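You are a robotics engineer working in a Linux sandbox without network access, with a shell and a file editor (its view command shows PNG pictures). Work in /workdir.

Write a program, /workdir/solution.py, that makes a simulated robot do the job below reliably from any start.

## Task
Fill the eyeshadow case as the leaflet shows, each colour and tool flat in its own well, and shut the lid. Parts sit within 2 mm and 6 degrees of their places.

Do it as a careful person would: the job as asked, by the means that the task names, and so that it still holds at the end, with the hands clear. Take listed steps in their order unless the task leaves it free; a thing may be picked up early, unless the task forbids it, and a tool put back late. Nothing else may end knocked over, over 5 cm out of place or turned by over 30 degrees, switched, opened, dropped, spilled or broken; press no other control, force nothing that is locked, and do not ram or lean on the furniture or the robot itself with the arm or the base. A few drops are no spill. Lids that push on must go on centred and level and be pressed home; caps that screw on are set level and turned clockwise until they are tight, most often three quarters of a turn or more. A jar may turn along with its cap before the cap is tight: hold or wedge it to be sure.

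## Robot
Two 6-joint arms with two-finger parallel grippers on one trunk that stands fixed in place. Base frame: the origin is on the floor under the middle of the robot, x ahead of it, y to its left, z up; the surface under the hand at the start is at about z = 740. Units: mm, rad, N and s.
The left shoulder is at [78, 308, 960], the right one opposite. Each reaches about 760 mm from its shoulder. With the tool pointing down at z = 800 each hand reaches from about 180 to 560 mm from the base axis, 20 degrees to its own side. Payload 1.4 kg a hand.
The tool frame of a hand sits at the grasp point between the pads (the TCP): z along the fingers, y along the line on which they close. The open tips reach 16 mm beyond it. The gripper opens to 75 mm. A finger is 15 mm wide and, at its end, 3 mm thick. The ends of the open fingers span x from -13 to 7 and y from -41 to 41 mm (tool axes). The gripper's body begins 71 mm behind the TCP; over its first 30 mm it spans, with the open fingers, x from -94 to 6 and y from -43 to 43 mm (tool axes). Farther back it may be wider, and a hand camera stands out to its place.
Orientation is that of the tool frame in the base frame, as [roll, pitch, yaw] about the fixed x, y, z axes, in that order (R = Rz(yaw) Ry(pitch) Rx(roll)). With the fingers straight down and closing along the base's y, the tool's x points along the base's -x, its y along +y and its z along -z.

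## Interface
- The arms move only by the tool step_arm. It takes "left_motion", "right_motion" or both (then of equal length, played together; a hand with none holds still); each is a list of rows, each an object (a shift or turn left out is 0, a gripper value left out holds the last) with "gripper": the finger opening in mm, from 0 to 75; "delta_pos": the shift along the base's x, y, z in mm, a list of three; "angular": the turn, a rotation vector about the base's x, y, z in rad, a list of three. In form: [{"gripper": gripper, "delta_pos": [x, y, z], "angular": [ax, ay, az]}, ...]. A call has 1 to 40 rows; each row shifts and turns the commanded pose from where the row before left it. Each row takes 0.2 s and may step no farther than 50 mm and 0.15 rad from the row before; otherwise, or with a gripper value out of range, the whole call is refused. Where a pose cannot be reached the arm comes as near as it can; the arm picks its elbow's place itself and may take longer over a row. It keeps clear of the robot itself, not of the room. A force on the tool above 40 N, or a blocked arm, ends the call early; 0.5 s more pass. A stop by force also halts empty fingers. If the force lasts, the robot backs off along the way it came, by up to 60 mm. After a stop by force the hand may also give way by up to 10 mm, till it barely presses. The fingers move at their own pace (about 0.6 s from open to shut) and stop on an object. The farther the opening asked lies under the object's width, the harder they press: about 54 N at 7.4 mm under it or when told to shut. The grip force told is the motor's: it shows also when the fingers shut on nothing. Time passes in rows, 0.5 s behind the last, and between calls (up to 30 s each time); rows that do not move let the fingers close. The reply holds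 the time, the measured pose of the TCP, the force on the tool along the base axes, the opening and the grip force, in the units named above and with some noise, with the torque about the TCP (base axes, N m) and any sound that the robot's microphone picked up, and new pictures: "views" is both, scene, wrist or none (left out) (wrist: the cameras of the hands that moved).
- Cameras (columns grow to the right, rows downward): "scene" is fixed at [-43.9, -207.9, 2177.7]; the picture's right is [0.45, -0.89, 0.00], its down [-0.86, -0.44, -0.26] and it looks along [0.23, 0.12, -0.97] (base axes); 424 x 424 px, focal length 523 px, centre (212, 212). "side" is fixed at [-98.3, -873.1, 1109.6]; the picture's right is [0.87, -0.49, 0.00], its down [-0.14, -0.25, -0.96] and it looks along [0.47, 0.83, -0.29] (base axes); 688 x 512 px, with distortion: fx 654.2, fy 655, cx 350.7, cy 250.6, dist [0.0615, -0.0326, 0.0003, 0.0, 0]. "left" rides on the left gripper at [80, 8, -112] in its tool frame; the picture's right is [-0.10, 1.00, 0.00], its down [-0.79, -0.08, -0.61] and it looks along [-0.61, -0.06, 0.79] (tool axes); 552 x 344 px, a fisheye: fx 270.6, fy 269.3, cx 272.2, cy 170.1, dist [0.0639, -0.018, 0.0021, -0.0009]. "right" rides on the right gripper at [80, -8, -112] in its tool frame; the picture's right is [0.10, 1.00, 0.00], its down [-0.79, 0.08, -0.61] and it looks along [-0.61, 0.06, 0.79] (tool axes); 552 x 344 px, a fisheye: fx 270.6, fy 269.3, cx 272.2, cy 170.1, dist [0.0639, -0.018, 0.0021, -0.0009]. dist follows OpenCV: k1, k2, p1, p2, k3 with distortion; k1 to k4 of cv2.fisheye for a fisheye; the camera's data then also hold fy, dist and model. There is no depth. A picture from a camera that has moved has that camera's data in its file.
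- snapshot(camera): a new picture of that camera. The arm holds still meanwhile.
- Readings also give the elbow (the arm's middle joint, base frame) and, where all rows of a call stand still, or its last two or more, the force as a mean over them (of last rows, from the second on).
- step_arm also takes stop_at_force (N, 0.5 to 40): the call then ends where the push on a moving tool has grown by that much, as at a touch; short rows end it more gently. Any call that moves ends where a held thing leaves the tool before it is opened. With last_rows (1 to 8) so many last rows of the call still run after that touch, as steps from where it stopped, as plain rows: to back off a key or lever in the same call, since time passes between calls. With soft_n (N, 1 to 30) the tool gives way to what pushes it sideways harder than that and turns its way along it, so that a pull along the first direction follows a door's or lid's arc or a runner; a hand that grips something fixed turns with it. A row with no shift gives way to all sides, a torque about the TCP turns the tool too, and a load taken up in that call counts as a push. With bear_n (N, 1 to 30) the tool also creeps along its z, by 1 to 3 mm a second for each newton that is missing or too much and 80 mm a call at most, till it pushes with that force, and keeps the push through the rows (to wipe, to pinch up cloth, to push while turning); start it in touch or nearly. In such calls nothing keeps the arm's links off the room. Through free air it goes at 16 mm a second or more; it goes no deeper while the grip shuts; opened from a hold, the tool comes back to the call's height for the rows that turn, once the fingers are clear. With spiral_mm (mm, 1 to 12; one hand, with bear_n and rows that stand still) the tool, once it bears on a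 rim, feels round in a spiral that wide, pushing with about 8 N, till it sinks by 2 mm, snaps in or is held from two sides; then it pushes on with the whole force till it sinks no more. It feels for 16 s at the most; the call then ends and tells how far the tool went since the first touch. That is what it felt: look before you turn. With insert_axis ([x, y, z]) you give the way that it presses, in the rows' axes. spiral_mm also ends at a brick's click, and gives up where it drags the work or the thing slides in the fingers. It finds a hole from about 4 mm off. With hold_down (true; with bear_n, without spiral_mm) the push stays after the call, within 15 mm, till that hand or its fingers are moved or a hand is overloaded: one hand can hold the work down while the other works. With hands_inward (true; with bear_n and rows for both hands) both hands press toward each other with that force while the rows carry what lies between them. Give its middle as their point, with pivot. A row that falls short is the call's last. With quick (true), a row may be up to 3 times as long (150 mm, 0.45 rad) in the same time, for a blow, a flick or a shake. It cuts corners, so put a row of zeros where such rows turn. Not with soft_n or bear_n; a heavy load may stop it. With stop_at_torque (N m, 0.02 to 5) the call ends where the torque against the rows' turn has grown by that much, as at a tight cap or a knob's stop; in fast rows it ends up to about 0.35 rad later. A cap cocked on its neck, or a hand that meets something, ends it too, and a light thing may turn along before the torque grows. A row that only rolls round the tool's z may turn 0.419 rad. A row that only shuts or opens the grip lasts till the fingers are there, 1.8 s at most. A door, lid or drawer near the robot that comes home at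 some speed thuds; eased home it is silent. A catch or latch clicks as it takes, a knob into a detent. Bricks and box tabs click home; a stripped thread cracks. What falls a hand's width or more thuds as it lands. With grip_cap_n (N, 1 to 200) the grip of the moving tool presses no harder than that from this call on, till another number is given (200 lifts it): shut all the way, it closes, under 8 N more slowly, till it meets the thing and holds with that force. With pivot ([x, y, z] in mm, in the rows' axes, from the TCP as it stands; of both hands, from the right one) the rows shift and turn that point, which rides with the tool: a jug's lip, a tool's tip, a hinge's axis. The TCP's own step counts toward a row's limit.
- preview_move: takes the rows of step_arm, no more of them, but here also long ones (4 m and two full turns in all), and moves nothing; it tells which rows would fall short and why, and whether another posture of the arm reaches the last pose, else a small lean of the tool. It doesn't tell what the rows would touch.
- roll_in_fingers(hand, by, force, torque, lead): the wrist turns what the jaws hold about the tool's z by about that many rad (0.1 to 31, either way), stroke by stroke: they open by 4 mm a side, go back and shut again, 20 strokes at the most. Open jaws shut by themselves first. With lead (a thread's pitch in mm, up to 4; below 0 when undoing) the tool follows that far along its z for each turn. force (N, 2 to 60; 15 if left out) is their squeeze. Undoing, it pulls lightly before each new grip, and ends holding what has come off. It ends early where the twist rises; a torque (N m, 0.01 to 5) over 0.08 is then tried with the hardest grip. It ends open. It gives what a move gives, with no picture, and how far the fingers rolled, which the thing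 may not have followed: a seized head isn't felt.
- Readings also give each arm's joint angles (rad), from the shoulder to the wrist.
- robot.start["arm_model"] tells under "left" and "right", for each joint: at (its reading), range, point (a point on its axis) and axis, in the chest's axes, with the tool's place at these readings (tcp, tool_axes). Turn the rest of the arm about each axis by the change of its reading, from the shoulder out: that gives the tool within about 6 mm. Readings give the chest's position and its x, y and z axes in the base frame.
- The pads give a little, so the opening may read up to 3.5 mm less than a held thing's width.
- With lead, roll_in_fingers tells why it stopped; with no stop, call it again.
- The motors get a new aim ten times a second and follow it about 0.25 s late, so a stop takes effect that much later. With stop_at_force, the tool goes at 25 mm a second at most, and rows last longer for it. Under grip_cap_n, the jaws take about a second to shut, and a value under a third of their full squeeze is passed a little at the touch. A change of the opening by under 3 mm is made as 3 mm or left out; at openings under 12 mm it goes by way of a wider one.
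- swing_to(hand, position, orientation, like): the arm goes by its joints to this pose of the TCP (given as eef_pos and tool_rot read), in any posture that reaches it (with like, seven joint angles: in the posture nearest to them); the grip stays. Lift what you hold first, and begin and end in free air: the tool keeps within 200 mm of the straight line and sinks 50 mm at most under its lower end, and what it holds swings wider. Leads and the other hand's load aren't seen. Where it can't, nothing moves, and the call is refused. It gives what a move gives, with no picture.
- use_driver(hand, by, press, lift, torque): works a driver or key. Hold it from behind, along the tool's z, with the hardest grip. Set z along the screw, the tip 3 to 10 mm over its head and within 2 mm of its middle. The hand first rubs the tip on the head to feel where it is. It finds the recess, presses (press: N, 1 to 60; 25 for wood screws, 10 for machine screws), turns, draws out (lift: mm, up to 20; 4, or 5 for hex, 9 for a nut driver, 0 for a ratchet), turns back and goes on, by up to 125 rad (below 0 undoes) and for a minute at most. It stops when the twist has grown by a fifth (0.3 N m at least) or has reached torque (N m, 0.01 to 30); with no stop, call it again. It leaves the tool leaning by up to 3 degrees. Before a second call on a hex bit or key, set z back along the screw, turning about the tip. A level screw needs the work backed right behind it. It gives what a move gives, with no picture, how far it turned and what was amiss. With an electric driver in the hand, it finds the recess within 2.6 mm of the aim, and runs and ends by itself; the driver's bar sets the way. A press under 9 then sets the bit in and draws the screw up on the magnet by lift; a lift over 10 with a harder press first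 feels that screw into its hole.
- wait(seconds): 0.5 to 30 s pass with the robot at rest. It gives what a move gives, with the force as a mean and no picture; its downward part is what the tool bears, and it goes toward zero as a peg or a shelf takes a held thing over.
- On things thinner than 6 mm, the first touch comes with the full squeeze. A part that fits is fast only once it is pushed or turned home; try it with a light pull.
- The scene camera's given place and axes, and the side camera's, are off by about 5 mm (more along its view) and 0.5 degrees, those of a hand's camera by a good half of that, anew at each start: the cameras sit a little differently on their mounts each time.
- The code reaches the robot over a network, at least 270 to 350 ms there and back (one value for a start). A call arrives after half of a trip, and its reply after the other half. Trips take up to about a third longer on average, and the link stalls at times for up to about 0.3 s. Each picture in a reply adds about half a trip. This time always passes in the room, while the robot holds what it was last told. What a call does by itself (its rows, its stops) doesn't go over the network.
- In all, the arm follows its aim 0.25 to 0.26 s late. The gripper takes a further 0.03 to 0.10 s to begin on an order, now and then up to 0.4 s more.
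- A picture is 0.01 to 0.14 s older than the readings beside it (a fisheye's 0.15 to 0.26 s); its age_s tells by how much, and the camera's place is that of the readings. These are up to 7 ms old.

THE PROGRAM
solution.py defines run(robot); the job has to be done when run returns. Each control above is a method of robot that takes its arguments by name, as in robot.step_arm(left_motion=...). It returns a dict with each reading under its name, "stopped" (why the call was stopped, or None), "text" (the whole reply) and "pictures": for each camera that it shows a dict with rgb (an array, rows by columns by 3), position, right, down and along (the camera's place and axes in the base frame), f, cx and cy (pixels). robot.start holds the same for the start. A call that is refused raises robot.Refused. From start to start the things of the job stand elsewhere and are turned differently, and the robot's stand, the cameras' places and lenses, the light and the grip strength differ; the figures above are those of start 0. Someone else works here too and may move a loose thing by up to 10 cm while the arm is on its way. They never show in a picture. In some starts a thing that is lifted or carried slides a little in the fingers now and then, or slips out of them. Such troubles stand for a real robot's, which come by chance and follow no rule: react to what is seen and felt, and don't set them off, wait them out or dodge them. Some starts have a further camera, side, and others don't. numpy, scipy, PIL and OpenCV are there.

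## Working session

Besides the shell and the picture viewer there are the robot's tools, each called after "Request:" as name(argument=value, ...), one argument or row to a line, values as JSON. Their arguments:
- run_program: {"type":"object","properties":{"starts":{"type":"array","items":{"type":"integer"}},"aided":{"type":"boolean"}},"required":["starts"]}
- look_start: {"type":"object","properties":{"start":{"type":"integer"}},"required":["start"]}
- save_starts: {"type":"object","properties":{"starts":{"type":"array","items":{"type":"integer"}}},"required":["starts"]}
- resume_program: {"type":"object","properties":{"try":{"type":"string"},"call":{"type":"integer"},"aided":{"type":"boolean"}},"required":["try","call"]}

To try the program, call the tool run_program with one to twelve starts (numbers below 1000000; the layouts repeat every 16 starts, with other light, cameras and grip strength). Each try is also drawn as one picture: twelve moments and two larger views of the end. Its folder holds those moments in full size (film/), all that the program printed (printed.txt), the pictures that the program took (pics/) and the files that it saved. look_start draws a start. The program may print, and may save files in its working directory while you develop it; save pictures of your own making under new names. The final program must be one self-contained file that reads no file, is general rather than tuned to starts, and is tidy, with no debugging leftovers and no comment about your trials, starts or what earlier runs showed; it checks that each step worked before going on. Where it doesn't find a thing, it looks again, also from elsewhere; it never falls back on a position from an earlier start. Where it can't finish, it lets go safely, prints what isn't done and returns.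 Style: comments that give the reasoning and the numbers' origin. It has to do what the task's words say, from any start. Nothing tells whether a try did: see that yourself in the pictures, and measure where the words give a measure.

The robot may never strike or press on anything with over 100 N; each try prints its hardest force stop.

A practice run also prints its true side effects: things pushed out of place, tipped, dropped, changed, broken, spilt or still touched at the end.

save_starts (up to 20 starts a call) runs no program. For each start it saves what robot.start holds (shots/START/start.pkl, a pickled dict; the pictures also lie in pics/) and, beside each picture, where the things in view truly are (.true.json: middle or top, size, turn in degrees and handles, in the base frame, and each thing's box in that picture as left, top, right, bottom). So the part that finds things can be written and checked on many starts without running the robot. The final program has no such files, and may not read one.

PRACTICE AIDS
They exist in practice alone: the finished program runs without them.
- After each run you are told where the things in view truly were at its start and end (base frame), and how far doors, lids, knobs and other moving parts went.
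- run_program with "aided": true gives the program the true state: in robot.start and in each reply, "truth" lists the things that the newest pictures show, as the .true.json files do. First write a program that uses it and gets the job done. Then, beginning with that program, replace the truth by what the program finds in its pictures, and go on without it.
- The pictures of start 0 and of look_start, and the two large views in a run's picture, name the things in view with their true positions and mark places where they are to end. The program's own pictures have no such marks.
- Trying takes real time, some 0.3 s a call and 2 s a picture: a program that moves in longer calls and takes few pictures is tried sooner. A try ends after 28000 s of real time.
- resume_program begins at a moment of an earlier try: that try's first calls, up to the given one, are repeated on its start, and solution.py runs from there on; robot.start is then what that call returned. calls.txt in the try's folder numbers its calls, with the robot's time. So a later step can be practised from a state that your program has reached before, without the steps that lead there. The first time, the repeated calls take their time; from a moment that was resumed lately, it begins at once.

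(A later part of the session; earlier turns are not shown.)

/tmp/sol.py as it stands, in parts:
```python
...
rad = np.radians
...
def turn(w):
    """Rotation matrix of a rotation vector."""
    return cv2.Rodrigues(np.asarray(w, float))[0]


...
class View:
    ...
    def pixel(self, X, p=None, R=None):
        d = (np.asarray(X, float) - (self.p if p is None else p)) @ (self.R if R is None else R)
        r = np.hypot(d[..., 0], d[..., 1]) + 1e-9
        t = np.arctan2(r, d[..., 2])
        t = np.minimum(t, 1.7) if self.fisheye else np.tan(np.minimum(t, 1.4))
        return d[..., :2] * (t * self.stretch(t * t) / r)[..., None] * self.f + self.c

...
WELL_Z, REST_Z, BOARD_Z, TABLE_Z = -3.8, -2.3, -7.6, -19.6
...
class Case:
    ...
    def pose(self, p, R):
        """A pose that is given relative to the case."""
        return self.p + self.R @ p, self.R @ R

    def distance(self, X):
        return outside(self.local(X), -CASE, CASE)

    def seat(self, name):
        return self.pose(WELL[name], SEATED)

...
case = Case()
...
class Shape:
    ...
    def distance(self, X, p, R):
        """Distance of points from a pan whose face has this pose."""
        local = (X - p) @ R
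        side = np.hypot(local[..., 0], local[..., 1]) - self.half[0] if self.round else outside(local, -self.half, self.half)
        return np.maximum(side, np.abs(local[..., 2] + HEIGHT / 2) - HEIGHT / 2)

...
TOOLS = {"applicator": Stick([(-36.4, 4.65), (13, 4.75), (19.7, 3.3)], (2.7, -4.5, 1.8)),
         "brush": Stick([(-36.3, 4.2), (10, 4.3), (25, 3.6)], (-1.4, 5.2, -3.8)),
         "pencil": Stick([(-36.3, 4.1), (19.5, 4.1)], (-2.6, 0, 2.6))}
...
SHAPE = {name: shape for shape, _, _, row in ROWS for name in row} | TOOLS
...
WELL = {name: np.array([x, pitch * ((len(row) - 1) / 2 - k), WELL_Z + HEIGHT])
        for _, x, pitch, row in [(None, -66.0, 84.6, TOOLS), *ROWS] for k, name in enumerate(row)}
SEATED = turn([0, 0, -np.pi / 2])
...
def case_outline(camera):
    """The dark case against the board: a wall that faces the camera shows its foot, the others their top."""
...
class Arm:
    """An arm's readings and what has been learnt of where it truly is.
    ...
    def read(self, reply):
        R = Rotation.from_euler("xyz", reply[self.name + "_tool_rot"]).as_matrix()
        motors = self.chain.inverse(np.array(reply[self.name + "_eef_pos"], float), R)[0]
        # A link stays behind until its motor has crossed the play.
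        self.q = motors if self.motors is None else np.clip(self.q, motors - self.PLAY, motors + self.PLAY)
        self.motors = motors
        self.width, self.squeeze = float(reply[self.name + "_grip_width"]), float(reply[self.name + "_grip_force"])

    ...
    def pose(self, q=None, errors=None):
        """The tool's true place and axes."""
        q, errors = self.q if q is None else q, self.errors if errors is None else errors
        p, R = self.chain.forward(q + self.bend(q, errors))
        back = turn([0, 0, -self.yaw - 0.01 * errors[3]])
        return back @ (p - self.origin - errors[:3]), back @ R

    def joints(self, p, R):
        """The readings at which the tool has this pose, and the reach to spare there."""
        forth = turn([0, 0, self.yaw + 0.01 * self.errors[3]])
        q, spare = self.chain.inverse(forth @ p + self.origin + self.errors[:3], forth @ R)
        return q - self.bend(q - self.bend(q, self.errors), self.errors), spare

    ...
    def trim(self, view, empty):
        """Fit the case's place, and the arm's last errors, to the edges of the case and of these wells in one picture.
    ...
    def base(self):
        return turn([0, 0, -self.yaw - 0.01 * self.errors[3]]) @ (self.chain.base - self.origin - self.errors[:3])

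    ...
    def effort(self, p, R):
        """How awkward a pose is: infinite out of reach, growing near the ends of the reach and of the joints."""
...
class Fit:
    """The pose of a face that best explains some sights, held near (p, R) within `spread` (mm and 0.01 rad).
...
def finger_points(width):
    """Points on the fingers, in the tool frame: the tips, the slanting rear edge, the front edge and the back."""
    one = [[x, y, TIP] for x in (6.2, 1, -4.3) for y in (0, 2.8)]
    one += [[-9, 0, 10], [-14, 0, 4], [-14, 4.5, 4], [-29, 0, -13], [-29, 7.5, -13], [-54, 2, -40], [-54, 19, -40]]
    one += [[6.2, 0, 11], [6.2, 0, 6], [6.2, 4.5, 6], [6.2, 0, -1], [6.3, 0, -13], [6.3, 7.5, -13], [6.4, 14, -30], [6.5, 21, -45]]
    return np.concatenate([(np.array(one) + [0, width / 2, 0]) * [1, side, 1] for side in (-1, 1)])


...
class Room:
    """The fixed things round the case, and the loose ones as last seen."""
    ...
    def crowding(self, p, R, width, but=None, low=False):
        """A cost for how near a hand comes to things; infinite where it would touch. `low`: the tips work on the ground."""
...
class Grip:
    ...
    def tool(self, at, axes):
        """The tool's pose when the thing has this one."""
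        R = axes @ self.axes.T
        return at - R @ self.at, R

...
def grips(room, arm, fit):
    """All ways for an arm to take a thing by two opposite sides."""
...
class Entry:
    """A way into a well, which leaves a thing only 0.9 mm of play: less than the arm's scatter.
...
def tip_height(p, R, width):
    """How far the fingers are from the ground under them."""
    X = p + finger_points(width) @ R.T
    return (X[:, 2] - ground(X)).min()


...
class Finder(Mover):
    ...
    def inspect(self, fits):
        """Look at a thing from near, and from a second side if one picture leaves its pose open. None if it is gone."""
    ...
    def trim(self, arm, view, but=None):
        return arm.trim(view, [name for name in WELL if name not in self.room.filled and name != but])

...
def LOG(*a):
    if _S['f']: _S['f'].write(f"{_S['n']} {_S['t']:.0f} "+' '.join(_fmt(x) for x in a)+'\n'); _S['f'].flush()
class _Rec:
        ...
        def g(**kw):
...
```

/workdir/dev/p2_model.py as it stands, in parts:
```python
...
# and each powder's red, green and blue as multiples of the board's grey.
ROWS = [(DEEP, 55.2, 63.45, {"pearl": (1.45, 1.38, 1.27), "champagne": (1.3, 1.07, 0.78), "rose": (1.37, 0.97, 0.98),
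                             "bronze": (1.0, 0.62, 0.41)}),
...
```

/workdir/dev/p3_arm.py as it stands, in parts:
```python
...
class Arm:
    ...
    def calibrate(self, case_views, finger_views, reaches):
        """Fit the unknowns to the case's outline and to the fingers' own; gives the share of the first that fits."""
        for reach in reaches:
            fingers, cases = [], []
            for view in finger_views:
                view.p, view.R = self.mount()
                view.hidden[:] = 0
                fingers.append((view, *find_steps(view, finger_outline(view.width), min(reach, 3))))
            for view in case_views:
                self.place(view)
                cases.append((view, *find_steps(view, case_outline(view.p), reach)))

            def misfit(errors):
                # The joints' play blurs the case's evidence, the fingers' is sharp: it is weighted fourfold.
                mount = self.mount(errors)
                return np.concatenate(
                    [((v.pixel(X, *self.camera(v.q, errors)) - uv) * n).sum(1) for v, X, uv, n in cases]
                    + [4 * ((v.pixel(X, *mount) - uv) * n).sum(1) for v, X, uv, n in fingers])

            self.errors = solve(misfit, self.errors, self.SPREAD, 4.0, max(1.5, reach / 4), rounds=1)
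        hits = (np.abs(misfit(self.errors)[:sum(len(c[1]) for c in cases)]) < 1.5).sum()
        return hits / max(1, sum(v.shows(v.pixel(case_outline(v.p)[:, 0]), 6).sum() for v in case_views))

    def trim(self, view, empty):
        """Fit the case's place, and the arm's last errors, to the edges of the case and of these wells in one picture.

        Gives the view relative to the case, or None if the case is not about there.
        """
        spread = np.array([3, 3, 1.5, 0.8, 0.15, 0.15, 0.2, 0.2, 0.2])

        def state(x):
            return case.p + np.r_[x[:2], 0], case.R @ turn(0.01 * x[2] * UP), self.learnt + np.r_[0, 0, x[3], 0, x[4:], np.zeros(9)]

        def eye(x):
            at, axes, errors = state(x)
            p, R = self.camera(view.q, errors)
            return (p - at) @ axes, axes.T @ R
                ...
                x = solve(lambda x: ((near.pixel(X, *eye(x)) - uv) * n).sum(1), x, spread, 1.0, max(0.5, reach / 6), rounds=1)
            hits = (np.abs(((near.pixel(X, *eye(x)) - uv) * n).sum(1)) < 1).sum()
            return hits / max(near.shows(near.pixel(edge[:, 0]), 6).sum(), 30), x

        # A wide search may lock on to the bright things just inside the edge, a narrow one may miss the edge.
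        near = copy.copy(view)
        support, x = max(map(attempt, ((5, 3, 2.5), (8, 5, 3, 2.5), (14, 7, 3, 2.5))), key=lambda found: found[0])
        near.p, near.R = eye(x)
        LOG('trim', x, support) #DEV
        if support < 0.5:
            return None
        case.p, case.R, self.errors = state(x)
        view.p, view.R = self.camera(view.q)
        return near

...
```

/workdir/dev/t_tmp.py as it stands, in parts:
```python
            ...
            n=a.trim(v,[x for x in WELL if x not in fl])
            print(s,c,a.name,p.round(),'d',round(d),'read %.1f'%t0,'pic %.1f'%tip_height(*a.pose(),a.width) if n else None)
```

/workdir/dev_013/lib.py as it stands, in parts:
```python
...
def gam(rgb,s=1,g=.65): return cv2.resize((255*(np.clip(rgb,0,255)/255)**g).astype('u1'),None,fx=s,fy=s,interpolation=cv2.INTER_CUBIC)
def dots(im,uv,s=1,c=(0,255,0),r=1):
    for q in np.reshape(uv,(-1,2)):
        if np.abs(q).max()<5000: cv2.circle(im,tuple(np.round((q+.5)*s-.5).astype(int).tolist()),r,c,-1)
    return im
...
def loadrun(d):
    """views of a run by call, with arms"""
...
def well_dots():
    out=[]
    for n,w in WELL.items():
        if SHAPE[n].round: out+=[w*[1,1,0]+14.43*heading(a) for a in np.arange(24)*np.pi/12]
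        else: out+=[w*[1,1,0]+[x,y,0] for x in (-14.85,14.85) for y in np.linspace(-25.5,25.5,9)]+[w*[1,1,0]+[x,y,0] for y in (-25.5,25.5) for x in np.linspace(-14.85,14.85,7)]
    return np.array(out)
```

```bash
cd /workdir; cat > dev/an2.py <<'E'
import sys,re,glob,numpy as np
num=lambda s:[float(x) for x in re.findall(r'-?\d+\.?\d*',s)]
run=sys.argv[1]
for d in sorted(glob.glob(f'/workdir/runs/{run}_start*')):
    L=open(d+'/log.txt').read().split('\n'); seq=None; arm='?'
    for i,l in enumerate(L):
        w=l.split()
        if len(w)<3: continue
        if w[2]=='plan' and w[5]!='None': arm=w[5][1]; first=True
        if w[2]=='held': g=num(l.split('held')[1]); hz=g[2]; gr=g[-2]
        if w[2]=='closed': pg=num(L[i+1].split('held')[1])[-2] if ' held' in L[i+1] else np.nan
        if w[2]=='entry' and first: n=num(l.split(w[3])[1]); seq=dict(name=w[3][:4],head=n[1],ahead=n[2:4],tilt=n[5],o=[],hz=hz,pg=pg,call=w[0],ns=0); first=False
        if w[2]=='settle' and seq: seq['ns']+=1
        if w[2]=='off' and seq:
            a=num(l[l.index('['):l.index(']')]); b=num(l[l.index(']'):]); kind=L[i-1].split()[2]
            if seq['ns']==1 and (kind in('held','not','settle') ): seq['o'].append((min(a),b[1],b[-1]))
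        if seq and (w[2] in('DONE','LOST','put','CAP','FAILED') or w[2]=='NOT'):
            o=seq['o']; rad=np.dot(seq['ahead'],[.72,-.69] if arm=='l' else [.9,.4])
            print(d[-2:],seq['call'],seq['name'],arm,'rad%+.1f'%rad,'hd%.1f'%seq['head'],'t%.0f'%seq['tilt'],'g%.2f'%seq['pg'],' '.join('%.1f'%x[0] for x in o),'up%.1f tip%.1f'%o[-1][1:] if o else '',seq['ns'] if seq['ns']>1 else '','' if w[2]=='DONE' else w[2]); seq=None
E
python3 dev/an2.py 016 | sort -k3,3 | awk '{print}' | cut -c1-90 > v/o.txt; grep -v "appl\|brus\|penc\|pear\|cham\|rose\|bron" v/o.txt | sort -t' ' -k5,5; echo; grep "pear\|cham\|rose\|bron" v/o.txt | sort -k5,5; echo; grep "appl\|brus\|penc" v/o.txt
```

```text
23 261 whit l rad+0.0 hd3.8 t13 g-0.04 -4.6 -2.7 -0.2 up-1.1 tip-1.0  
32 840 grey l rad+0.6 hd7.8 t13 g0.04 -3.5 2.0 up-3.2 tip0.7  
35 444 pink l rad+0.6 hd7.3 t13 gnan -5.5 -4.2 -4.1 -4.2 up-2.0 tip1.5 12 put
37 378 whit l rad+0.8 hd7.3 t13 g-0.12 -5.0 2.0 up-3.0 tip0.5  
37 746 gree l rad+0.8 hd5.9 t13 g-0.04 -6.0 1.9 up-2.3 tip-0.1  
23 529 gree l rad+0.9 hd4.8 t13 g0.13 -4.0 1.5 up-0.9 tip0.5  
23 646 grey l rad+0.9 hd9.6 t13 g0.20 -4.9 5.5 up-5.4 tip0.0 5 NOT
32 761 gree l rad+0.9 hd6.1 t13 g0.06 -2.6 -1.4 1.0 up-2.5 tip0.1  
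35 696 teal l rad+0.9 hd5.4 t13 g0.57 -4.5 up2.8 tip4.8 7 
37 399 yell l rad+0.9 hd6.1 t13 gnan -3.8 -1.0 -1.0 -1.0 up-1.8 tip0.5  
23 483 pink r rad+1.0 hd4.8 t13 g-0.06 -2.0 1.2 up-1.5 tip-0.1  
23 700 grey r rad+1.0 hd4.0 t13 g-0.26 -2.3 0.3 up-0.7 tip-0.3  
32 444 yell l rad+1.0 hd6.8 t13 g-0.30 -5.2 2.9 up-0.7 tip2.3 2 
35 377 yell l rad+1.0 hd7.1 t13 gnan -3.0 0.3 up-1.9 tip1.5  
35 671 teal l rad+1.0 hd7.6 t13 g-0.17 -6.1 -1.4 -0.0 up-2.6 tip1.5  NOT
37 583 pink r rad+1.0 hd7.0 t13 g-0.20 -7.4 2.5 up-2.7 tip0.6 2 
37 666 purp r rad+1.0 hd5.9 t13 g0.08 -3.6 3.4 up-3.1 tip-0.8 12 put
35 548 pink r rad-0.2 hd4.7 t13 g0.05 -5.5 -1.6 -1.4 -1.2 up-1.9 tip-0.8  
23 606 blue l rad-0.5 hd7.1 t13 g-0.25 -5.2 -0.2 up-0.1 tip3.3  
23 765 blac l rad-0.8 hd5.3 t13 g0.06 -4.3 -1.1 -1.4 -1.8 up-1.1 tip0.9  
32 781 teal l rad-0.8 hd6.1 t13 g-0.23 -3.9 -1.0 -1.0 -0.9 up-1.4 tip1.6  
32 805 blue l rad-0.8 hd4.1 t13 g0.00 -3.6 -1.1 -1.0 -1.1 up-0.7 tip-0.1  
35 571 purp l rad-0.8 hd4.8 t13 g-0.11 -6.0 -2.3 -1.9 -2.4 up-2.0 tip-0.7 11 
23 505 purp l rad-0.9 hd5.0 t13 g-0.15 -4.7 -3.8 -1.7 -1.7 up-1.7 tip-0.5  
32 603 pink l rad-0.9 hd5.0 t13 g-0.35 -4.1 -4.1 -3.1 -3.1 up-1.7 tip-0.8 8 
35 650 gree l rad-0.9 hd5.0 t13 g-0.28 -3.7 -0.8 -0.4 up0.1 tip1.9  
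37 459 oran l rad-0.9 hd5.7 t13 g-0.05 -7.2 -5.3 -3.6 -2.4 up-1.5 tip0.3 3 
37 608 purp l rad-0.9 hd5.4 t13 gnan -7.3 4.2 up4.2 tip5.9 12 put
23 282 yell l rad-1.0 hd6.2 t13 g-0.05 -5.2 -2.4 -2.5 -2.4 up-3.1 tip-0.5 7 
23 366 oran l rad-1.0 hd4.6 t13 g-0.01 -4.2 -2.3 -2.3 -2.2 up-1.6 tip-0.6 8 
23 440 red l rad-1.0 hd5.3 t13 g0.04 -4.5 up-2.1 tip-0.2 3 
23 568 teal l rad-1.0 hd4.9 t13 g-0.32 -4.9 -1.2 -1.1 -1.0 up-1.4 tip0.2  
23 747 brow l rad-1.0 hd5.8 t13 g0.05 -5.3 -0.2 up-0.8 tip1.6  
32 420 whit l rad-1.0 hd5.7 t13 g-0.11 -3.8 -1.2 -1.2 -1.2 up-2.0 tip0.4  
32 466 oran l rad-1.0 hd5.6 t13 g-0.08 -6.0 -2.8 -2.7 -2.7 up-2.2 tip-0.3 10 
32 557 red l rad-1.0 hd5.1 t13 g0.02 -4.7 -2.9 -2.7 -2.6 up-1.8 tip-0.2 4 
32 672 purp l rad-1.0 hd6.6 t13 g-0.06 -4.8 -5.3 -5.3 -5.9 up-4.1 tip-1.1 3 NOT
32 726 purp r rad-1.0 hd5.7 t13 g-0.30 -4.5 -1.3 -1.3 -1.2 up-1.9 tip0.4  
35 351 whit l rad-1.0 hd5.7 t13 g0.19 -2.3 -1.2 -1.1 -1.1 up-1.4 tip1.0  
35 395 oran l rad-1.0 hd5.7 t13 g-0.25 -3.9 -1.2 -1.2 -1.3 up-1.7 tip0.7  
35 419 red l rad-1.0 hd4.4 t13 g-0.05 -5.6 -1.5 -1.5 -1.4 up-1.4 tip-0.3  
37 497 red l rad-1.0 hd5.2 t13 g-0.16 -9.7 up2.1 tip3.9 2 
37 521 pink l rad-1.0 hd5.5 t13 gnan -5.1 -3.6 -4.4 -4.4 up-2.9 tip-1.7 12 put
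37 723 purp r rad-1.0 hd4.3 t13 g-0.25 -4.3 -1.4 -1.3 -1.3 up-1.7 tip-0.7  
37 767 teal l rad-1.0 hd5.5 t13 g-0.13 -4.0 -2.1 -0.8 -0.8 up-0.6 tip1.5  
42 464 whit l rad-1.0 hd5.0 t19 g-0.18 -9.7 up1.2 tip2.7 2 

23 163 cham r rad+0.4 hd4.4 t13 g0.00 -2.6 0.3 up-1.7 tip-0.1  
32 298 pear r rad+0.4 hd5.8 t10 g0.12 -3.1 0.1 up-2.2 tip0.6  
35 234 cham r rad+0.4 hd5.8 t10 g0.12 -3.9 -0.8 0.7 up-2.7 tip-0.0  
23 233 bron r rad+0.9 hd4.4 t10 g0.19 -3.4 -1.5 -1.9 -0.3 up-2.4 tip-0.8  
32 377 rose r rad+0.9 hd5.4 t10 g0.12 -3.5 -0.5 up-2.6 tip-0.2  
35 307 bron r rad+0.9 hd4.7 t10 g0.12 -3.8 0.1 up-1.2 tip0.4  
32 395 bron r rad-0.4 hd4.9 t8 g0.26 -3.7 -1.9 -0.8 -1.0 up-4.2 tip-2.8  
37 355 bron r rad-0.4 hd6.4 t8 g0.21 -3.5 -0.3 up-3.9 tip-0.8  
42 323 cham r rad-0.4 hd6.4 t8 g0.55 -3.5 -0.8 -0.8 -0.8 up-5.3 tip-2.0 7 
42 387 rose r rad-0.4 hd5.1 t10 g-0.01 -0.7 -4.8 -0.9 -1.2 up-2.5 tip-0.1  
42 411 bron r rad-0.4 hd5.2 t8 g0.36 -2.0 -0.2 up-3.8 tip-1.9  
23 144 pear r rad-0.9 hd5.5 t9 g0.38 -4.1 -0.2 up-1.6 tip0.6  
23 210 rose r rad-0.9 hd5.2 t10 g0.13 -3.2 -2.0 -1.9 -1.8 up-2.5 tip-0.7  
32 354 cham r rad-0.9 hd5.9 t8 g0.06 -4.1 -4.0 -1.0 -1.2 up-3.8 tip-1.3  
35 170 pear r rad-0.9 hd4.1 t8 g0.45 -3.5 -2.1 -2.2 -2.2 up-2.6 tip-1.9 8 
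35 254 rose r rad-0.9 hd5.2 t8 g0.12 -6.4 -1.4 -1.4 -1.5 up-3.4 tip-1.5  
37 266 pear r rad-0.9 hd5.8 t8 gnan -3.7 -0.6 -0.8 -1.2 up-4.0 tip-1.2  
37 289 cham r rad-0.9 hd5.5 t10 g0.13 -5.0 up-2.4 tip-0.5 2 
37 316 rose r rad-0.9 hd5.3 t8 g0.17 -2.5 -1.4 -1.3 -1.4 up-4.1 tip-2.5  
42 300 pear r rad-0.9 hd5.2 t10 g0.09 -3.0 -1.4 -1.2 -1.0 up-2.4 tip-0.1  

23 74 appl r rad+0.4 hd6.3 t7 g-0.27 -4.0 -2.1 -0.6 up1.5 tip4.1  
32 74 appl r rad+0.4 hd5.2 t9 g0.00 -2.8 -2.7 -1.5 0.5 up0.1 tip1.9  
35 68 appl r rad+0.4 hd5.8 t7 g0.02 -3.0 -3.2 1.4 up-0.5 tip1.7  
37 71 appl r rad+0.4 hd4.9 t7 g-0.03 -7.4 -7.0 -3.8 2.1 up0.3 tip1.2  
23 97 brus r rad+0.4 hd5.5 t7 g0.07 -4.3 -0.1 up-0.3 tip1.7  
35 122 brus r rad+0.4 hd6.3 t7 g-0.23 -4.3 0.5 up-0.5 tip2.0  
35 93 brus r rad+0.4 hd4.9 t7 g0.21 -5.2 -5.2 -3.1 -0.9 up-0.5 tip0.6  NOT
37 98 brus r rad+0.4 hd4.7 t7 g0.13 -5.4 2.3 up-0.3 tip0.6  
42 234 brus r rad+0.4 hd4.7 t7 g0.19 -4.7 -4.6 -1.9 0.6 up0.2 tip1.4  NOT
23 119 penc r rad+0.4 hd6.1 t7 g0.23 -3.9 -3.5 -2.7 1.9 up-1.4 tip0.8  
32 257 penc r rad+0.4 hd5.0 t7 g0.21 -3.5 -3.6 -2.2 -0.9 up0.2 tip1.6  
35 143 penc r rad+0.4 hd5.4 t9 g0.18 -5.1 -5.1 -2.5 -0.5 up0.5 tip2.2  
37 120 penc r rad+0.4 hd5.8 t7 g0.23 -4.2 -4.4 -3.7 2.3 up-1.7 tip0.3  
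42 270 penc r rad+0.4 hd4.8 t7 g0.01 -4.7 -5.7 -2.4 1.4 up-0.5 tip0.6  
```

```bash
cd /workdir; sh() { awk -v a=$2 -v b=$3 '$1>=a && $1<=b' runs/016_start$1/log.txt | grep -v "settle\|note" | cut -d' ' -f1,3- | sed 's/  */ /g; s/\[ /[/g' | cut -c1-${4:-150}; }; sh 32 386 405; cd dev; cat > t_tmp2.py <<'E'
from lib import *
r,get,calls=loadrun('016_start32')
ims=[]
for c in (395,398,402,404):
    c=min(k for k in calls if k>=c); a,v=get(c); fl=[x for x in r['views'] if x['call']==c][0]['filled']
    n=a.trim(v,[x for x in WELL if x not in fl and x!='bronze']); im=gam(v.rgb,2); print(c)
    dots(im,n.pixel(case_outline(n.p)[:,0]),2); dots(im,n.pixel(well_dots()),2,(255,255,0))
    p,R=a.pose(); dots(im,v.pixel(p+finger_points(a.width)@R.T),2,(255,0,0),2)
    ims.append(im[:460,200:900])
cv2.imwrite('/workdir/v/a.png',np.vstack([np.hstack(ims[:2]),np.hstack(ims[2:4])])[...,::-1])
E
python3 t_tmp2.py
```

```text
387 sight [58.82 -333.74 1.55] [-0.93 0.54 -0. ] [0.03 0.17 -0.51] 0.96 -0.35
388 touch [-0.9 1.61 -3.21]
389 sight [57.89 -333.2 1.54] [2.02 2.31 0. ] [-0.04 0.1 0.42] 0.96 -0.01
389 round it [-3. -0.16 -3.32]
390 round it [-1.71 -0.45 -0.38]
391 closed 26.90 52.10
392 held [1.26 0.23 11.87] [-0.12 -0.02 -0.99] moved [0.36 0.31 0.02] [1.04 0.19 -0.38] grow 0.26 0.83
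395 trim [0.07 -0.5 0.17 0.54 0.01 -0.01 -0.09 0.05 -0. ] 0.94
395 held [1.34 -0.06 11.37] [-0.13 -0. -0.99] moved [-0. -0.11 0.51] [-0.38 0.21 -0.3 ] grow 0.17 0.83
395 entry bronze 0.86 4.93 [-0.71 0.71 0. ] 8.09
396 off [-3.73 -1.18] 1.81 -2.84 [-0.12 0.06 -0.01] tips -1.39
397 off [-1.16 -0.22] 0.67 -3.35 [0.48 0.42 0.43] tips -1.85
398 trim [-0.66 1.12 -0.12 0.8 0.05 0. -0.09 0.14 -0.02] 0.95
398 held [1.27 -0.07 11.29] [-0.13 -0. -0.99] moved [0.06 0.07 0.08] [-0.39 0.16 -0.22] grow 0.18 0.87
398 off [-1.93 -0.86] 0.75 -3.64 [0.14 0.43 0.56] tips -2.20
399 off [0.56 -0.17] -0.51 -3.66 [0.78 0.69 0.81] tips -2.20
400 trim [-0.51 0.01 -0.08 0.79 0.04 -0.01 -0.11 0.14 -0.02] 0.93
400 held [1.29 -0.05 11.23] [-0.13 -0. -0.99] moved [0.04 -0.02 0.07] [0.05 0.22 -0.12] grow 0.16 0.87
400 off [1.27 -0.81] -1.47 -3.60 [1.01 0.82 0.97] tips -2.19
401 off [0.21 1.71] 1.06 -4.19 [0.78 1.35 0.96] tips -2.61
402 trim [-2.45 -1. -0.09 0.9 0.03 -0.04 -0.16 0.12 -0.01] 0.88
402 held [1.32 -0.05 11.17] [-0.13 -0. -0.99] moved [0.04 -0.04 0.06] [-0.07 0.18 -0.07] grow 0.17 0.87
402 off [1.34 -1.02] -1.67 -4.25 [0.73 1.27 1.07] tips -2.75
405 trim [2.83 0.34 0.62 0.9 0.07 0.04 -0.06 0.06 -0. ] 0.98
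405 sits? bronze 1 rise 1.11 off 1.03 [-0.05 -1.02 0.52] [0.87 -0.8 ] 0.77 1.00
405 DONE bronze
395
398
402
405
```

View /workdir/v/a.png

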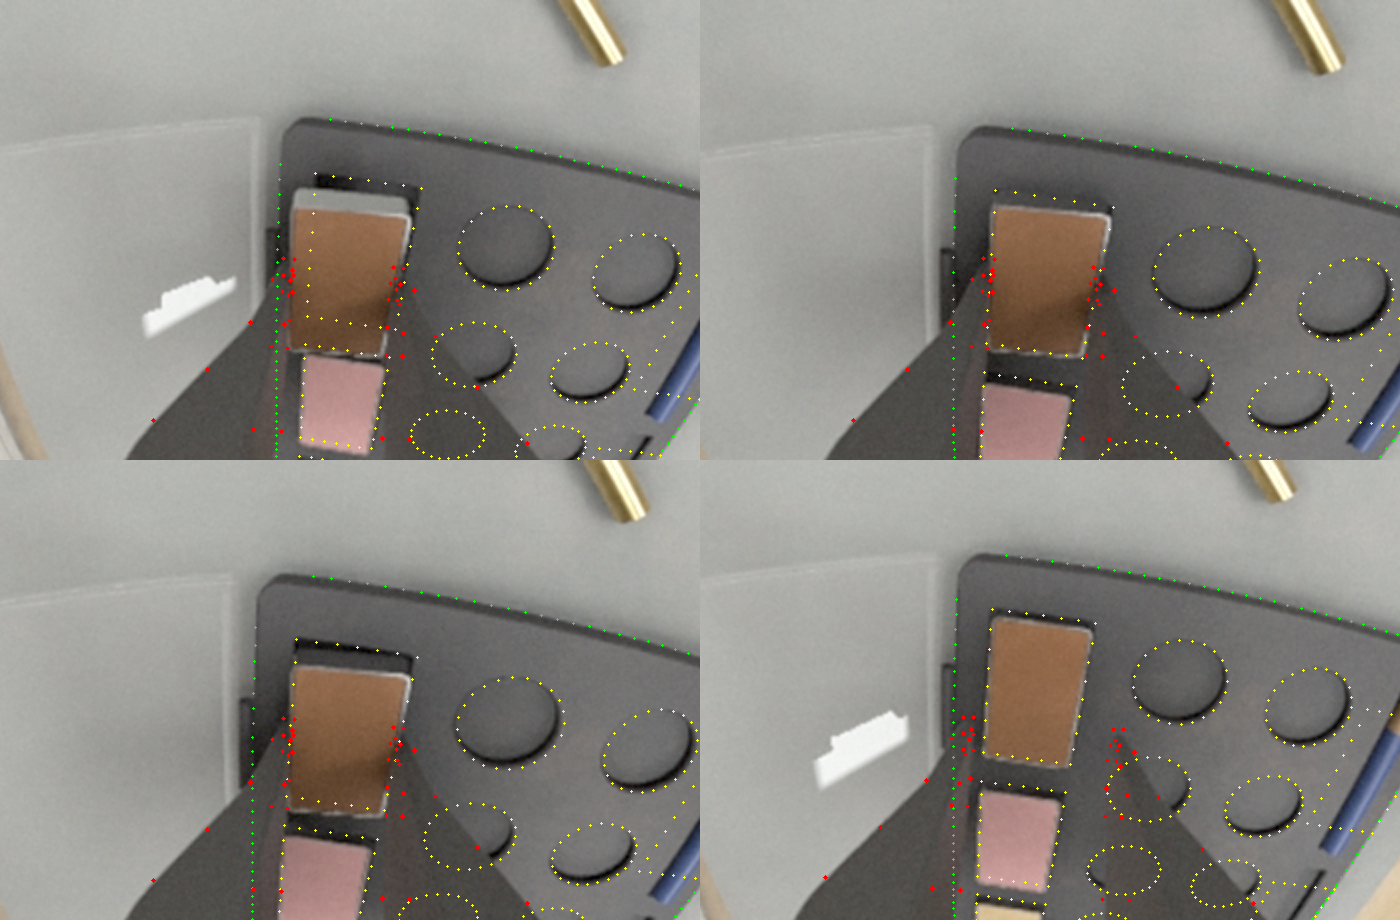

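```bash
cd /workdir/dev; cat > t_tmp2.py <<'E'
from lib import *
import inspect,textwrap
src=textwrap.dedent(inspect.getsource(Arm.trim)).replace("spread = np.array([3, 3, 1.5, 0.8, 0.15, 0.15, 0.2, 0.2, 0.2])","spread = SP").replace("LOG('trim', x, support)","global RES; RES=(x,support)")
exec(src); Arm.trim=trim
for run,cs in (('016_start32',[(398,'bronze'),(402,'bronze'),(469,'orange'),(676,'purple')]),('016_start42',[(326,'champagne'),(414,'bronze')]),('016_start23',[(285,'yellow'),(649,'grey')]),('016_start37',[(319,'rose'),(269,'pearl'),(524,'pink')])):
    r,get,calls=loadrun(run)
    for c,name in cs:
        c=min(k for k in calls if k>=c); o=[]
        for SP in ([3,3,1.5,.8,.15,.15,.2,.2,.2],[3,3,1.5,4,.15,.15,.2,.2,.2],[3,3,1.5,4,1,1,1,1,1]):
            SP=np.array(SP); a,v=get(c); fl=[x for x in r['views'] if x['call']==c][0]['filled']
            t0=tip_height(*a.pose(),a.width); a.trim(v,[x for x in WELL if x not in fl and x!=name])
            o.append('tip %.1f sup %.2f'%(tip_height(*a.pose(),a.width),RES[1]))
        print(run[-2:],c,name,a.name,'read %.1f'%t0,*o,RES[0][3:],np.degrees(a.q[5]).round(),sep=' | ')
E
python3 t_tmp2.py; sed -n '/^def solve/,/^class View/p' p1_core.py; sed -n '/^def case_outline/,/^def finger_corners/p' p2_model.py
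```

```text
32 | 398 | bronze | right | read -1.2 | tip -2.1 sup 0.95 | tip -2.2 sup 0.94 | tip -1.6 sup 0.93 | [ 1.05 -0.09 -0.02 -0.27  0.9  -0.14] | -67.0
32 | 402 | bronze | right | read -1.8 | tip -2.7 sup 0.88 | tip -6.1 sup 0.84 | tip -6.1 sup 0.83 | [ 2.9   0.44 -0.01 -0.24  0.55 -0.03] | -67.0
32 | 469 | orange | left | read -1.4 | tip -0.3 sup 0.92 | tip -0.3 sup 0.92 | tip -0.4 sup 0.92 | [-0.24 -0.07 -0.16 -0.05 -0.28  0.1 ] | -2.0
32 | 677 | purple | left | read 1.0 | tip -0.7 sup 0.54 | tip -0.8 sup 0.57 | tip -0.6 sup 0.57 | [ 2.16  0.13 -0.19 -0.5  -0.15  0.08] | 16.0
42 | 326 | champagne | right | read 0.4 | tip -0.6 sup 0.80 | tip -0.6 sup 0.79 | tip -0.1 sup 0.87 | [ 1.05 -0.05 -0.14 -0.33  0.93 -0.4 ] | -66.0
42 | 414 | bronze | right | read -1.5 | tip -1.9 sup 0.92 | tip -1.9 sup 0.91 | tip -1.4 sup 0.91 | [ 0.85 -0.11 -0.13 -0.31  0.55  0.02] | -73.0
23 | 285 | yellow | left | read -1.1 | tip 0.1 sup 0.89 | tip 0.1 sup 0.89 | tip 0.4 sup 0.94 | [ 0.16 -0.19 -0.3  -0.27  0.7  -0.03] | 6.0
23 | 649 | grey | left | read 1.2 | tip 0.0 sup 0.85 | tip -0.0 sup 0.88 | tip -0.5 sup 0.87 | [ 1.07  0.14 -0.07 -0.2   0.89 -0.05] | 50.0
37 | 319 | rose | right | read -1.4 | tip -2.3 sup 0.81 | tip -2.3 sup 0.80 | tip -1.7 sup 0.84 | [ 1.99 -0.16 -0.33 -0.7  -0.11 -0.09] | -62.0
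37 | 269 | pearl | right | read 1.9 | tip 1.0 sup 0.61 | tip 1.0 sup 0.60 | tip 1.6 sup 0.82 | [ 0.53 -0.13 -0.08 -0.24  1.49 -0.57] | -53.0
37 | 524 | pink | left | read 0.1 | tip -0.5 sup 0.57 | tip -1.6 sup 0.55 | tip -1.3 sup 0.57 | [ 1.16  0.19 -0.15 -0.2  -0.44  0.17] | 0.0
def solve(residual, x, spread, noise, soft, rounds=2):
    """Least squares with a zero-mean prior of the given spread; misfits beyond `soft` count less (Cauchy)."""
    x, prior = np.array(x, float), 1 / np.square(spread)
    for _ in range(rounds):
        r = residual(x)
        J = np.stack([(residual(x + 1e-3 * e) - r) / 1e-3 for e in np.eye(len(x))], 1)
        step = np.zeros(len(x))
        for scale in (4 * soft, 2 * soft, soft, soft, soft):
            w = 1 / (1 + ((r + J @ step) / scale) ** 2) / np.square(noise)
            step = -np.linalg.solve(J.T @ (J * w[:, None]) + np.diag(prior), J.T @ (w * r) + prior * x)
        x += step
    return x


# ---------------------------------------------------------------- pictures

class View:
def case_outline(camera):
    """The dark case against the board: a wall that faces the camera shows its foot, the others their top."""
    sides = []
    for axis in (0, 1):
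        for sign in (-1, 1):
            out, run = sign * np.eye(3)[axis], np.eye(3)[1 - axis] * (CASE[1 - axis] - 10)
            middle = out * CASE[axis] + UP * BOARD_Z * (camera @ out > CASE[axis])
            sides.append(trace(middle - run, middle + run, out, int(CASE[1 - axis] / 2.5)))
    return np.concatenate(sides)


def well_outline(camera, name):
    """An empty well's rim, where the shaded wall under it faces the camera."""
    edge = placed(SHAPE[name].well, WELL[name] * [1, 1, 0], SEATED)
    return edge[(unit(camera - edge[:, 0]) * edge[:, 2]).sum(1) < -0.3]


def frame_outline(corners, count):
    """The edges of a flat four-cornered thing."""
    corners = np.array(corners, float)
    return np.concatenate([trace(a, b, unit((a + b) / 2 - corners.mean(0)), count)
                           for a, b in zip(corners, np.roll(corners, -1, 0))])


def find_station(picture):
    """From the scene camera: the case's place and yaw in the base frame, the leaflet's in the case's, a score."""
    view = View(picture)
    view.p[2] -= 740 - TABLE_Z
    tint = 100 * (view.rgb[..., 0] - view.rgb[..., 2]) / (view.grey + 10)
    # Board and leaflet are grey and white on a table of warm wood.
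    warmth = cv2.GaussianBlur(np.maximum(tint - np.percentile(tint, 10), 0) + 5, (0, 0), 0.8)
    (x0, y0), (x1, y1) = BOARD
    board = frame_outline([[x, y, BOARD_Z] for x, y in ((x0, y0), (x1, y0), (x1, y1), (x0, y1))], 9)
    outlines = [(view.grey, case_outline(np.zeros(3))[::6]), (warmth, board)]
    p, yaw, _ = match(view, outlines, around(450, 230, 12), around(0, 360, 12), around(0, 0.5, 0.07), 12)
    p, yaw, score = match(view, outlines, around(p[0], 16, 2), around(p[1], 16, 2), around(yaw, 0.07, 0.01), 4)
    back = turn([0, 0, -yaw])
    view.p, view.R = back @ (view.p - p), back @ view.R
    top = LEAFLET[1] * np.array([np.cos(LEAN), 0, np.sin(LEAN)])
    sheet = np.array([[0, -1, 0], [0, 1, 0], [0, 1, 0], [0, -1, 0]]) * LEAFLET[0] / 2 + [0 * top, 0 * top, top, top]
    outlines = [(warmth, frame_outline(sheet + UP * TABLE_Z, 12))]
    at, turned, _ = match(view, outlines, around(270, 60, 8), around(0, 120, 8), around(0, 0.4, 0.04), 10)
    at, turned, _ = match(view, outlines, around(at[0], 12, 2), around(at[1], 12, 2), around(turned, 0.05, 0.01), 4)
    return p + UP * (740 - TABLE_Z), yaw, (at, turned), score


def finger_corners(width, side):
```

```bash
cd /workdir/dev; cat > t_tmp2.py <<'E'
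from lib import *
import inspect,textwrap,re
src=textwrap.dedent(inspect.getsource(Arm.trim)).replace("spread = np.array([3, 3, 1.5, 0.8, 0.15, 0.15, 0.2, 0.2, 0.2])","spread = np.array([4,4,1.5,3,.2,.2,.4,.4,.3])").replace("LOG('trim', x, support)","global RES; RES=(x,support,hits_)").replace("return hits / max(","global hits_; hits_=hits; return hits / max(")
exec(src); Arm.trim=trim
num=lambda s:[float(x) for x in re.findall(r'-?\d+\.?\d*',s)]
for s in (32,23,35,37,42):
    r,get,calls=loadrun(f'016_start{s}'); L=open(f'../runs/016_start{s}/log.txt').read().split('\n'); tc=None
    for i,l in enumerate(L):
        w=l.split()
        if len(w)<3: continue
        if w[2]=='found': name=w[3]; tc=None
        if w[2]=='touch': tc=int(w[0]); tm=num(l.split('touch')[1])[2]
        if w[2]=='closed' and tc and name not in TOOLS:
            cs=[min(k for k in calls if k>c) for c in (tc,int(w[0]))]; o=[]
            for c in cs:
                a,v=get(c,False); p,R=a.pose(); d=case.distance(p)
                if d>65: break
                fl=[x for x in r['views'] if x['call']==c][0]['filled']; t0=tip_height(p,R,a.width)
                n=a.trim(v,[x for x in WELL if x not in fl])
                if n and hits_>45: o.append('read %.1f pic %.1f (%d)'%(t0,tip_height(*a.pose(),a.width),hits_))
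            up=[num(x[x.index(']'):])[1] for x in L[i:i+16] if ' off ' in x][:3]
            if len(o)==2: print(s,cs,name,a.name,'touch %.1f'%tm,o,'up',up)
E
python3 t_tmp2.py
```

```text
32 [413, 417] white left touch -2.2 ['read -0.1 pic -0.6 (140)', 'read 3.4 pic 2.0 (141)'] up [-3.0, -3.2, -1.84]
32 [718, 723] purple right touch -0.9 ['read -0.0 pic 1.1 (130)', 'read 4.2 pic 4.2 (138)'] up [-1.54, -1.27, -1.92]
32 [775, 778] teal left touch -2.0 ['read 0.0 pic 1.4 (137)', 'read 4.3 pic 4.9 (141)'] up [-1.8, -1.63, -1.51]
23 [227, 230] bronze right touch -1.9 ['read -0.2 pic 0.0 (188)', 'read 2.6 pic 2.3 (199)'] up [-1.47, -2.04, -1.99]
23 [359, 363] orange left touch -2.3 ['read 0.0 pic -1.1 (87)', 'read 3.5 pic 1.4 (83)'] up [-1.55, -2.06, -1.54]
23 [434, 437] red left touch -3.4 ['read 0.0 pic -0.2 (197)', 'read 3.5 pic 2.5 (200)'] up [-2.07, -2.33, 1.2]
23 [522, 526] green left touch -4.8 ['read 0.0 pic -0.8 (131)', 'read 2.4 pic -0.7 (144)'] up [-0.71, -0.38, -0.89]
23 [694, 697] grey right touch -2.2 ['read -0.0 pic 0.7 (104)', 'read 2.6 pic 2.9 (110)'] up [-0.51, -0.68, -0.73]
23 [741, 744] brown left touch -2.6 ['read -0.0 pic -0.9 (101)', 'read 4.4 pic 2.8 (95)'] up [0.04, -1.4, -0.77]
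35 [345, 348] white left touch -1.3 ['read 0.0 pic -0.2 (77)', 'read 2.6 pic 2.2 (77)'] up [-2.18, -1.94, -1.42]
35 [542, 545] pink right touch 0.2 ['read -0.0 pic 0.5 (70)', 'read 3.3 pic 2.8 (76)'] up [-1.65, -1.75, -1.8]
35 [664, 667] teal left touch -1.8 ['read -0.0 pic -1.9 (60)', 'read 5.0 pic 3.2 (61)'] up [-1.57, -2.84, -3.97]
37 [717, 720] purple right touch -1.1 ['read -0.0 pic 0.6 (125)', 'read 2.8 pic 3.1 (133)'] up [-1.38, -1.54, -1.86]
37 [740, 743] green left touch -2.6 ['read -0.0 pic -1.3 (79)', 'read 2.2 pic 0.1 (84)'] up [-1.34, -2.68, -2.33]
37 [800, 803] blue left touch -2.8 ['read -0.1 pic 0.3 (134)', 'read 2.8 pic 2.7 (133)'] up []
```

```bash
cd /workdir; python3 dev/an.py 016 35 37 42 | sed 's/\(sddd\)\{2,\}/sddd+/g' | cut -c1-260; sh() { awk -v a=$2 -v b=$3 '$1>=a && $1<=b' runs/016_start$1/log.txt | grep -v "settle\|note" | cut -d' ' -f1,3- | sed 's/  */ /g; s/\[ /[/g' | cut -c1-${4:-150}; }; sh 32 88 125 | grep "found\|plan\|put"
```

```text
== 016_start35 layout 10
appli  97sn |58rtrrCEsdd??
brush  131sn |83rtrrCEsddd???-n |114rrCEsd??
penci  66sn |133rtrrCEsddd???
pearl  144sn |160rtrrCEsddd+ssddddEsdddsdsddd+?
champ  48sn |224rtrrCEsdd?
rose  49sn |244r(tight)trrCEsddd?
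bronz  124sn |279r*rCPn |294rtrrrrrCEsd?
white  118sn |319l*rrCPn |341lt(gone)rrCEsddd?
yello  49sn |365ltbrrCEs?
orang  48sn |385ltrrCEsddd?
red  54sn |408ltrrrCEsddd?
pink  318sn |431ltbrrrCEssssEssssEssssPsn |523rtrrrrrn |537rtrrCEsddd?
purpl  186sn |561ltrrCEsddsdddssdEssddd+dEsddd+?
green  46sn |640ltrrCEsdd?
teal  136sn |660ltrrCEsdd??-n |688lrCEssssdEsssddd?
 CAP 335sn(tight)n(tight)n
828 2102 END cpu 233.32
== 016_start37 layout 5
58 196 TOUCH right [-94.54  38.21   9.52] read -0.62 pic 0.01
appli  127sn |61rtrrCEsddd??
brush  69sn |88rtrrCEsd??
penci  59sn |109rtrrrCEsddd??
pearl  413sn |135r(gone)n |255rtbrrCEs?
champ  57sn |279rtrrCEssddd?
rose  60sn |302rtrrrrrCEsddd?
bronz  85sn |331r*rCPn |345rtrrCEsd?
white  61sn |368lt(gone)rrCEs?
yello  61sn |387ltbrrrCEs?
orang  188sn |433l*brCPn |448ltrrrCEsddd+?
red  59sn |486ltrrrCEssddd?
pink  206sn |511ltrrCEsdddsssEsdddsssdEsssddd+Psn |570rtrrrCEsdsd?
purpl  356sn |595ltbrrrrCEssssEssssEssssPsn |638rtrrrrrn |652rtrrrrrCEsdssdsddEsdsdsdsddEsdsdsdsdPsn |713rtrrCEsddd?
green  44sn |736ltrrCEsd?
teal  54sn |755ltrrrrCEsddd?
 CAP 64sn |782l*rCPn |796ltrrC
804 2101 END cpu 213.63
== 016_start42 layout 3
58 184 TOUCH right [-92.2  -59.33   8.64] read -1.61 pic -0.87
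appli FAILED 452sn |63r*trrrCPn |81r*trCPn |96r*trrCPn |113r*trCPn |128r*trrCPn |145r*trrrCPn |162r*trCPn |178r*trCPn |193r*trCPn |209r*trCPn
brush  92sn |224rtrrCEsddd???-n |255??
penci  64sn |259rtrrrCEsddd??
pearl  67sn |285r(gone)n |289rtrrrCEsddd?
champ  149sn |313rtrrCEssssEsss?
rose  52sn |377rtrrCEsddd?
bronz  47sn |399rtrrrrCEsd?
white  149sn |429l(gone)n |435l*rCPn |454lt(gone)rrCEssddd?
yello FAILED 641sn |478ltbrrrrrC(NH)n
 CAP 257sn
784 2102 END cpu 297.14
91 found brush [177.71 -233.82 7.39] [-0. 0. 1.] -2.30 True 2.13
91 plan brush 7.99 (right (1 0) 0.53) False
99 put down [23. -189. 10.49] [0.26 0. 0.97] 2.12
106 found brush [21.35 -189.79 0.6 ] [0. 0. 1.] -7.60 True 1.31
106 plan brush 12.93 (right (1 0) 0.00) False
115 put down [23. -189. 1.4] [0. -0. 1.] 0.93
122 found brush [21.34 -189.5 0.34] [0. 0. 1.] -7.60 True 1.32
122 plan brush 19.66 (right (1 24) 0.48) False
```

```bash
cd /workdir/dev; cat > t_tmp2.py <<'E'
from lib import *
for run in ('016_start32','016_start42'):
    r,get,calls=loadrun(run); a,v=get(91 if run[-2:]=='32' else 63); a=Arm('right',r['start']); a.origin,a.yaw=r['origin'],r['yaw']; a.errors=r['learnt']['right']
    n='brush' if run[-2:]=='32' else 'applicator'
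    f=Fit.__new__(Fit); f.shape=SHAPE[n]; f.R=turn([0,0,-np.pi/2]); f.p=np.array([21,-190,1.4]); f.flat=True; f.floor=BOARD_Z; f.name=n; f.tilt=0
    room=Room(r['leaflet'],[a.base()+[0,600,0],a.base()]); print(a.base(),case.seat(n)[0])
    for g in sorted(grips(room,a,f),key=lambda g:g.cost)[:3]:
        e=Entry(g,n,SEATED,-rad(9)*SEATED[:,0],[-SEATED[:,0]]); p,R=g.tool(*e.pose())
        print(g.kind,round(g.cost,1),e.headroom,e.cost,a.effort(p,R),room.crowding(p,R,g.width+10,case.seat(n)[0],low=True),np.degrees(a.joints(p,R)[0]),a.joints(p,R)[1])
E
python3 t_tmp2.py; grep -h "note" ../runs/016_start32/log.txt | head -16 | cut -c1-330 | tail -9;  grep -h "note" ../runs/016_start42/log.txt | head -16 | cut -c1-330 | tail -9
```

```text
[-321.83 -193.09  160.3 ] [-64.34  -1.49   5.2 ]
(-1, 0) 0.3 5.335490863292712 0.6283185307179586 0.14140640419572126 0 [ 46.51  37.86 104.48  42.96  99.59 -39.93] 154.6966072237562
(1, 0) 0.3 5.351134309796734 0.6283185307179586 inf 0 [ 35.11  25.85 120.92  37.11 100.75 128.64] 211.10379483057358
(-1, -12) 0.4 6.135781070955851 0.6283185307179586 0.43018968128834045 0 [ 49.54  46.43  94.06  54.61 106.91 -35.33] 122.61627649817336
[-430.91 -193.59  162.88] [-64.6   84.75   5.2 ]
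(-1, 0) 0.3 5.335490863292712 0.6283185307179586 2.054869747159263 0 [ 44.12  69.63  43.69  73.57  98.03 -45.19] 18.229223425140106
(1, 0) 0.3 5.351134309796734 0.6283185307179586 inf 0 [ 35.95  51.62  75.46  58.8   98.85 126.62] 74.4649986556193
(-1, -12) 0.4 6.135781070955851 0.6283185307179586 inf 0 [ 46.46  86.98  13.17  96.01 105.92 -41.24] -13.048900242932405
28 96 note ((black 19 280 1 0 3.0) (teal -29 203 1 0 2.2) (pink 68 320 1 0 1.9) (red 83 242 1 0 2.3) (white 18 184 1 0 1.6) (green 83 184 1 0 2.0) (brown -122 138 -4 36 1.9) (champagne 235 284 -5 93 5.0) (champagne -169 135 10 80 4.5) (grey 155 264 1 0 3.6))
48 147 note ((pearl -99 -348 -1 23 1.9) (champagne -32 -344 1 34 2.1) (bronze 57 -332 1 0 2.8) (pearl 255 -48 -1 95 4.0) (grey -33 -33 10 92 3.8) (grey -33 -112 9 0 4.4) (rose -38 -240 1 0 3.3) (champagne 116 -339 7 50 4.9) (grey -34 -74 11 81 4.9))
48 147 note ((white 18 183 1 0 2.6) (champagne -33 -344 1 34 2.3) (bronze 56 -333 1 0 2.4) (rose -40 -241 1 0 1.9) (brown -122 139 -4 36 2.9) (grey -35 -69 9 0 4.9) (grey -36 -31 12 69 4.7) (black -69 58 23 61 4.5))
48 147 note ((pearl 251 16 7 77 3.1) (metal -74 279 7 13 5.0))
48 147 note ((pearl 261 -159 10 78 4.5))
48 147 note ((grey -34 -107 10 28 2.1) (grey -34 -69 12 48 2.0) (rose -39 -241 1 0 2.1) (bronze 56 -332 1 0 3.3) (metal -25 -347 -7 15 3.8))
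50 170 note ((brush 176 -235 6 0 1.9))
52 178 note ((pearl -100 -348 -1 22 1.9) (pearl 253 -48 -1 96 3.8) (champagne -35 -344 1 32 2.4) (bronze 55 -332 1 0 2.1) (rose -40 -240 2 0 2.1) (black 54 -104 24 37 4.7))
54 186 note ((rose -39 -241 1 0 1.7) (brown -121 137 -5 35 2.3) (bronze 57 -334 1 0 2.6) (black -73 -100 17 51 4.6) (applicator 122 -234 13 10 2.4) (brush 162 -233 14 12 2.7) (pencil 79 -235 12 9 2.0))
28 81 note ((teal 72 207 1 0 2.1) (blue -30 226 1 0 1.8) (green 20 236 1 0 1.7) (black -84 -102 5 104 4.0) (grey 128 206 1 0 3.9) (champagne 208 152 7 14 4.8))
48 132 note ((pearl -27 -403 -11 0 1.7) (bronze 26 -220 1 0 1.5) (champagne 88 -322 2 0 1.9) (grey -36 -112 9 0 4.1) (rose -101 -272 2 0 2.9))
48 132 note ((pearl -27 -402 -11 0 2.2) (champagne 87 -321 1 0 2.3) (bronze 25 -220 1 0 2.9) (black -73 59 24 62 3.6))
48 132 note ((champagne -214 23 7 104 4.9) (metal -137 218 -9 9 4.2))
48 132 note ((pearl 86 -67 20 94 3.9) (grey -30 -30 9 0 4.2) (champagne -247 -109 -3 82 3.7) (champagne -211 -125 3 31 3.2) (champagne -211 -1 2 78 4.7) (pearl 276 -43 7 83 4.4) (pink 127 -210 8 40 4.9))
48 132 note ((grey -32 -106 5 0 2.3) (bronze 27 -219 1 0 1.9) (grey -32 -66 6 5 2.4) (champagne 88 -320 1 0 2.4) (grey -33 -28 9 0 3.7))
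50 158 note ((applicator 131 -237 6 0 1.0) (brush 175 -236 6 0 1.7))
52 163 note ((pearl -28 -403 -11 0 2.5) (champagne 86 -323 1 0 2.2) (rose -102 -273 2 0 2.6))
54 171 note ((pearl -27 -402 -11 0 2.3) (rose -101 -272 1 0 2.0) (bronze 26 -220 1 0 2.1) (champagne 87 -321 1 0 2.4) (metal 184 -224 6 12 4.4) (applicator 121 -234 13 9 2.4) (brush 162 -233 13 11 2.9) (pencil 78 -235 12 9 2.0))
```

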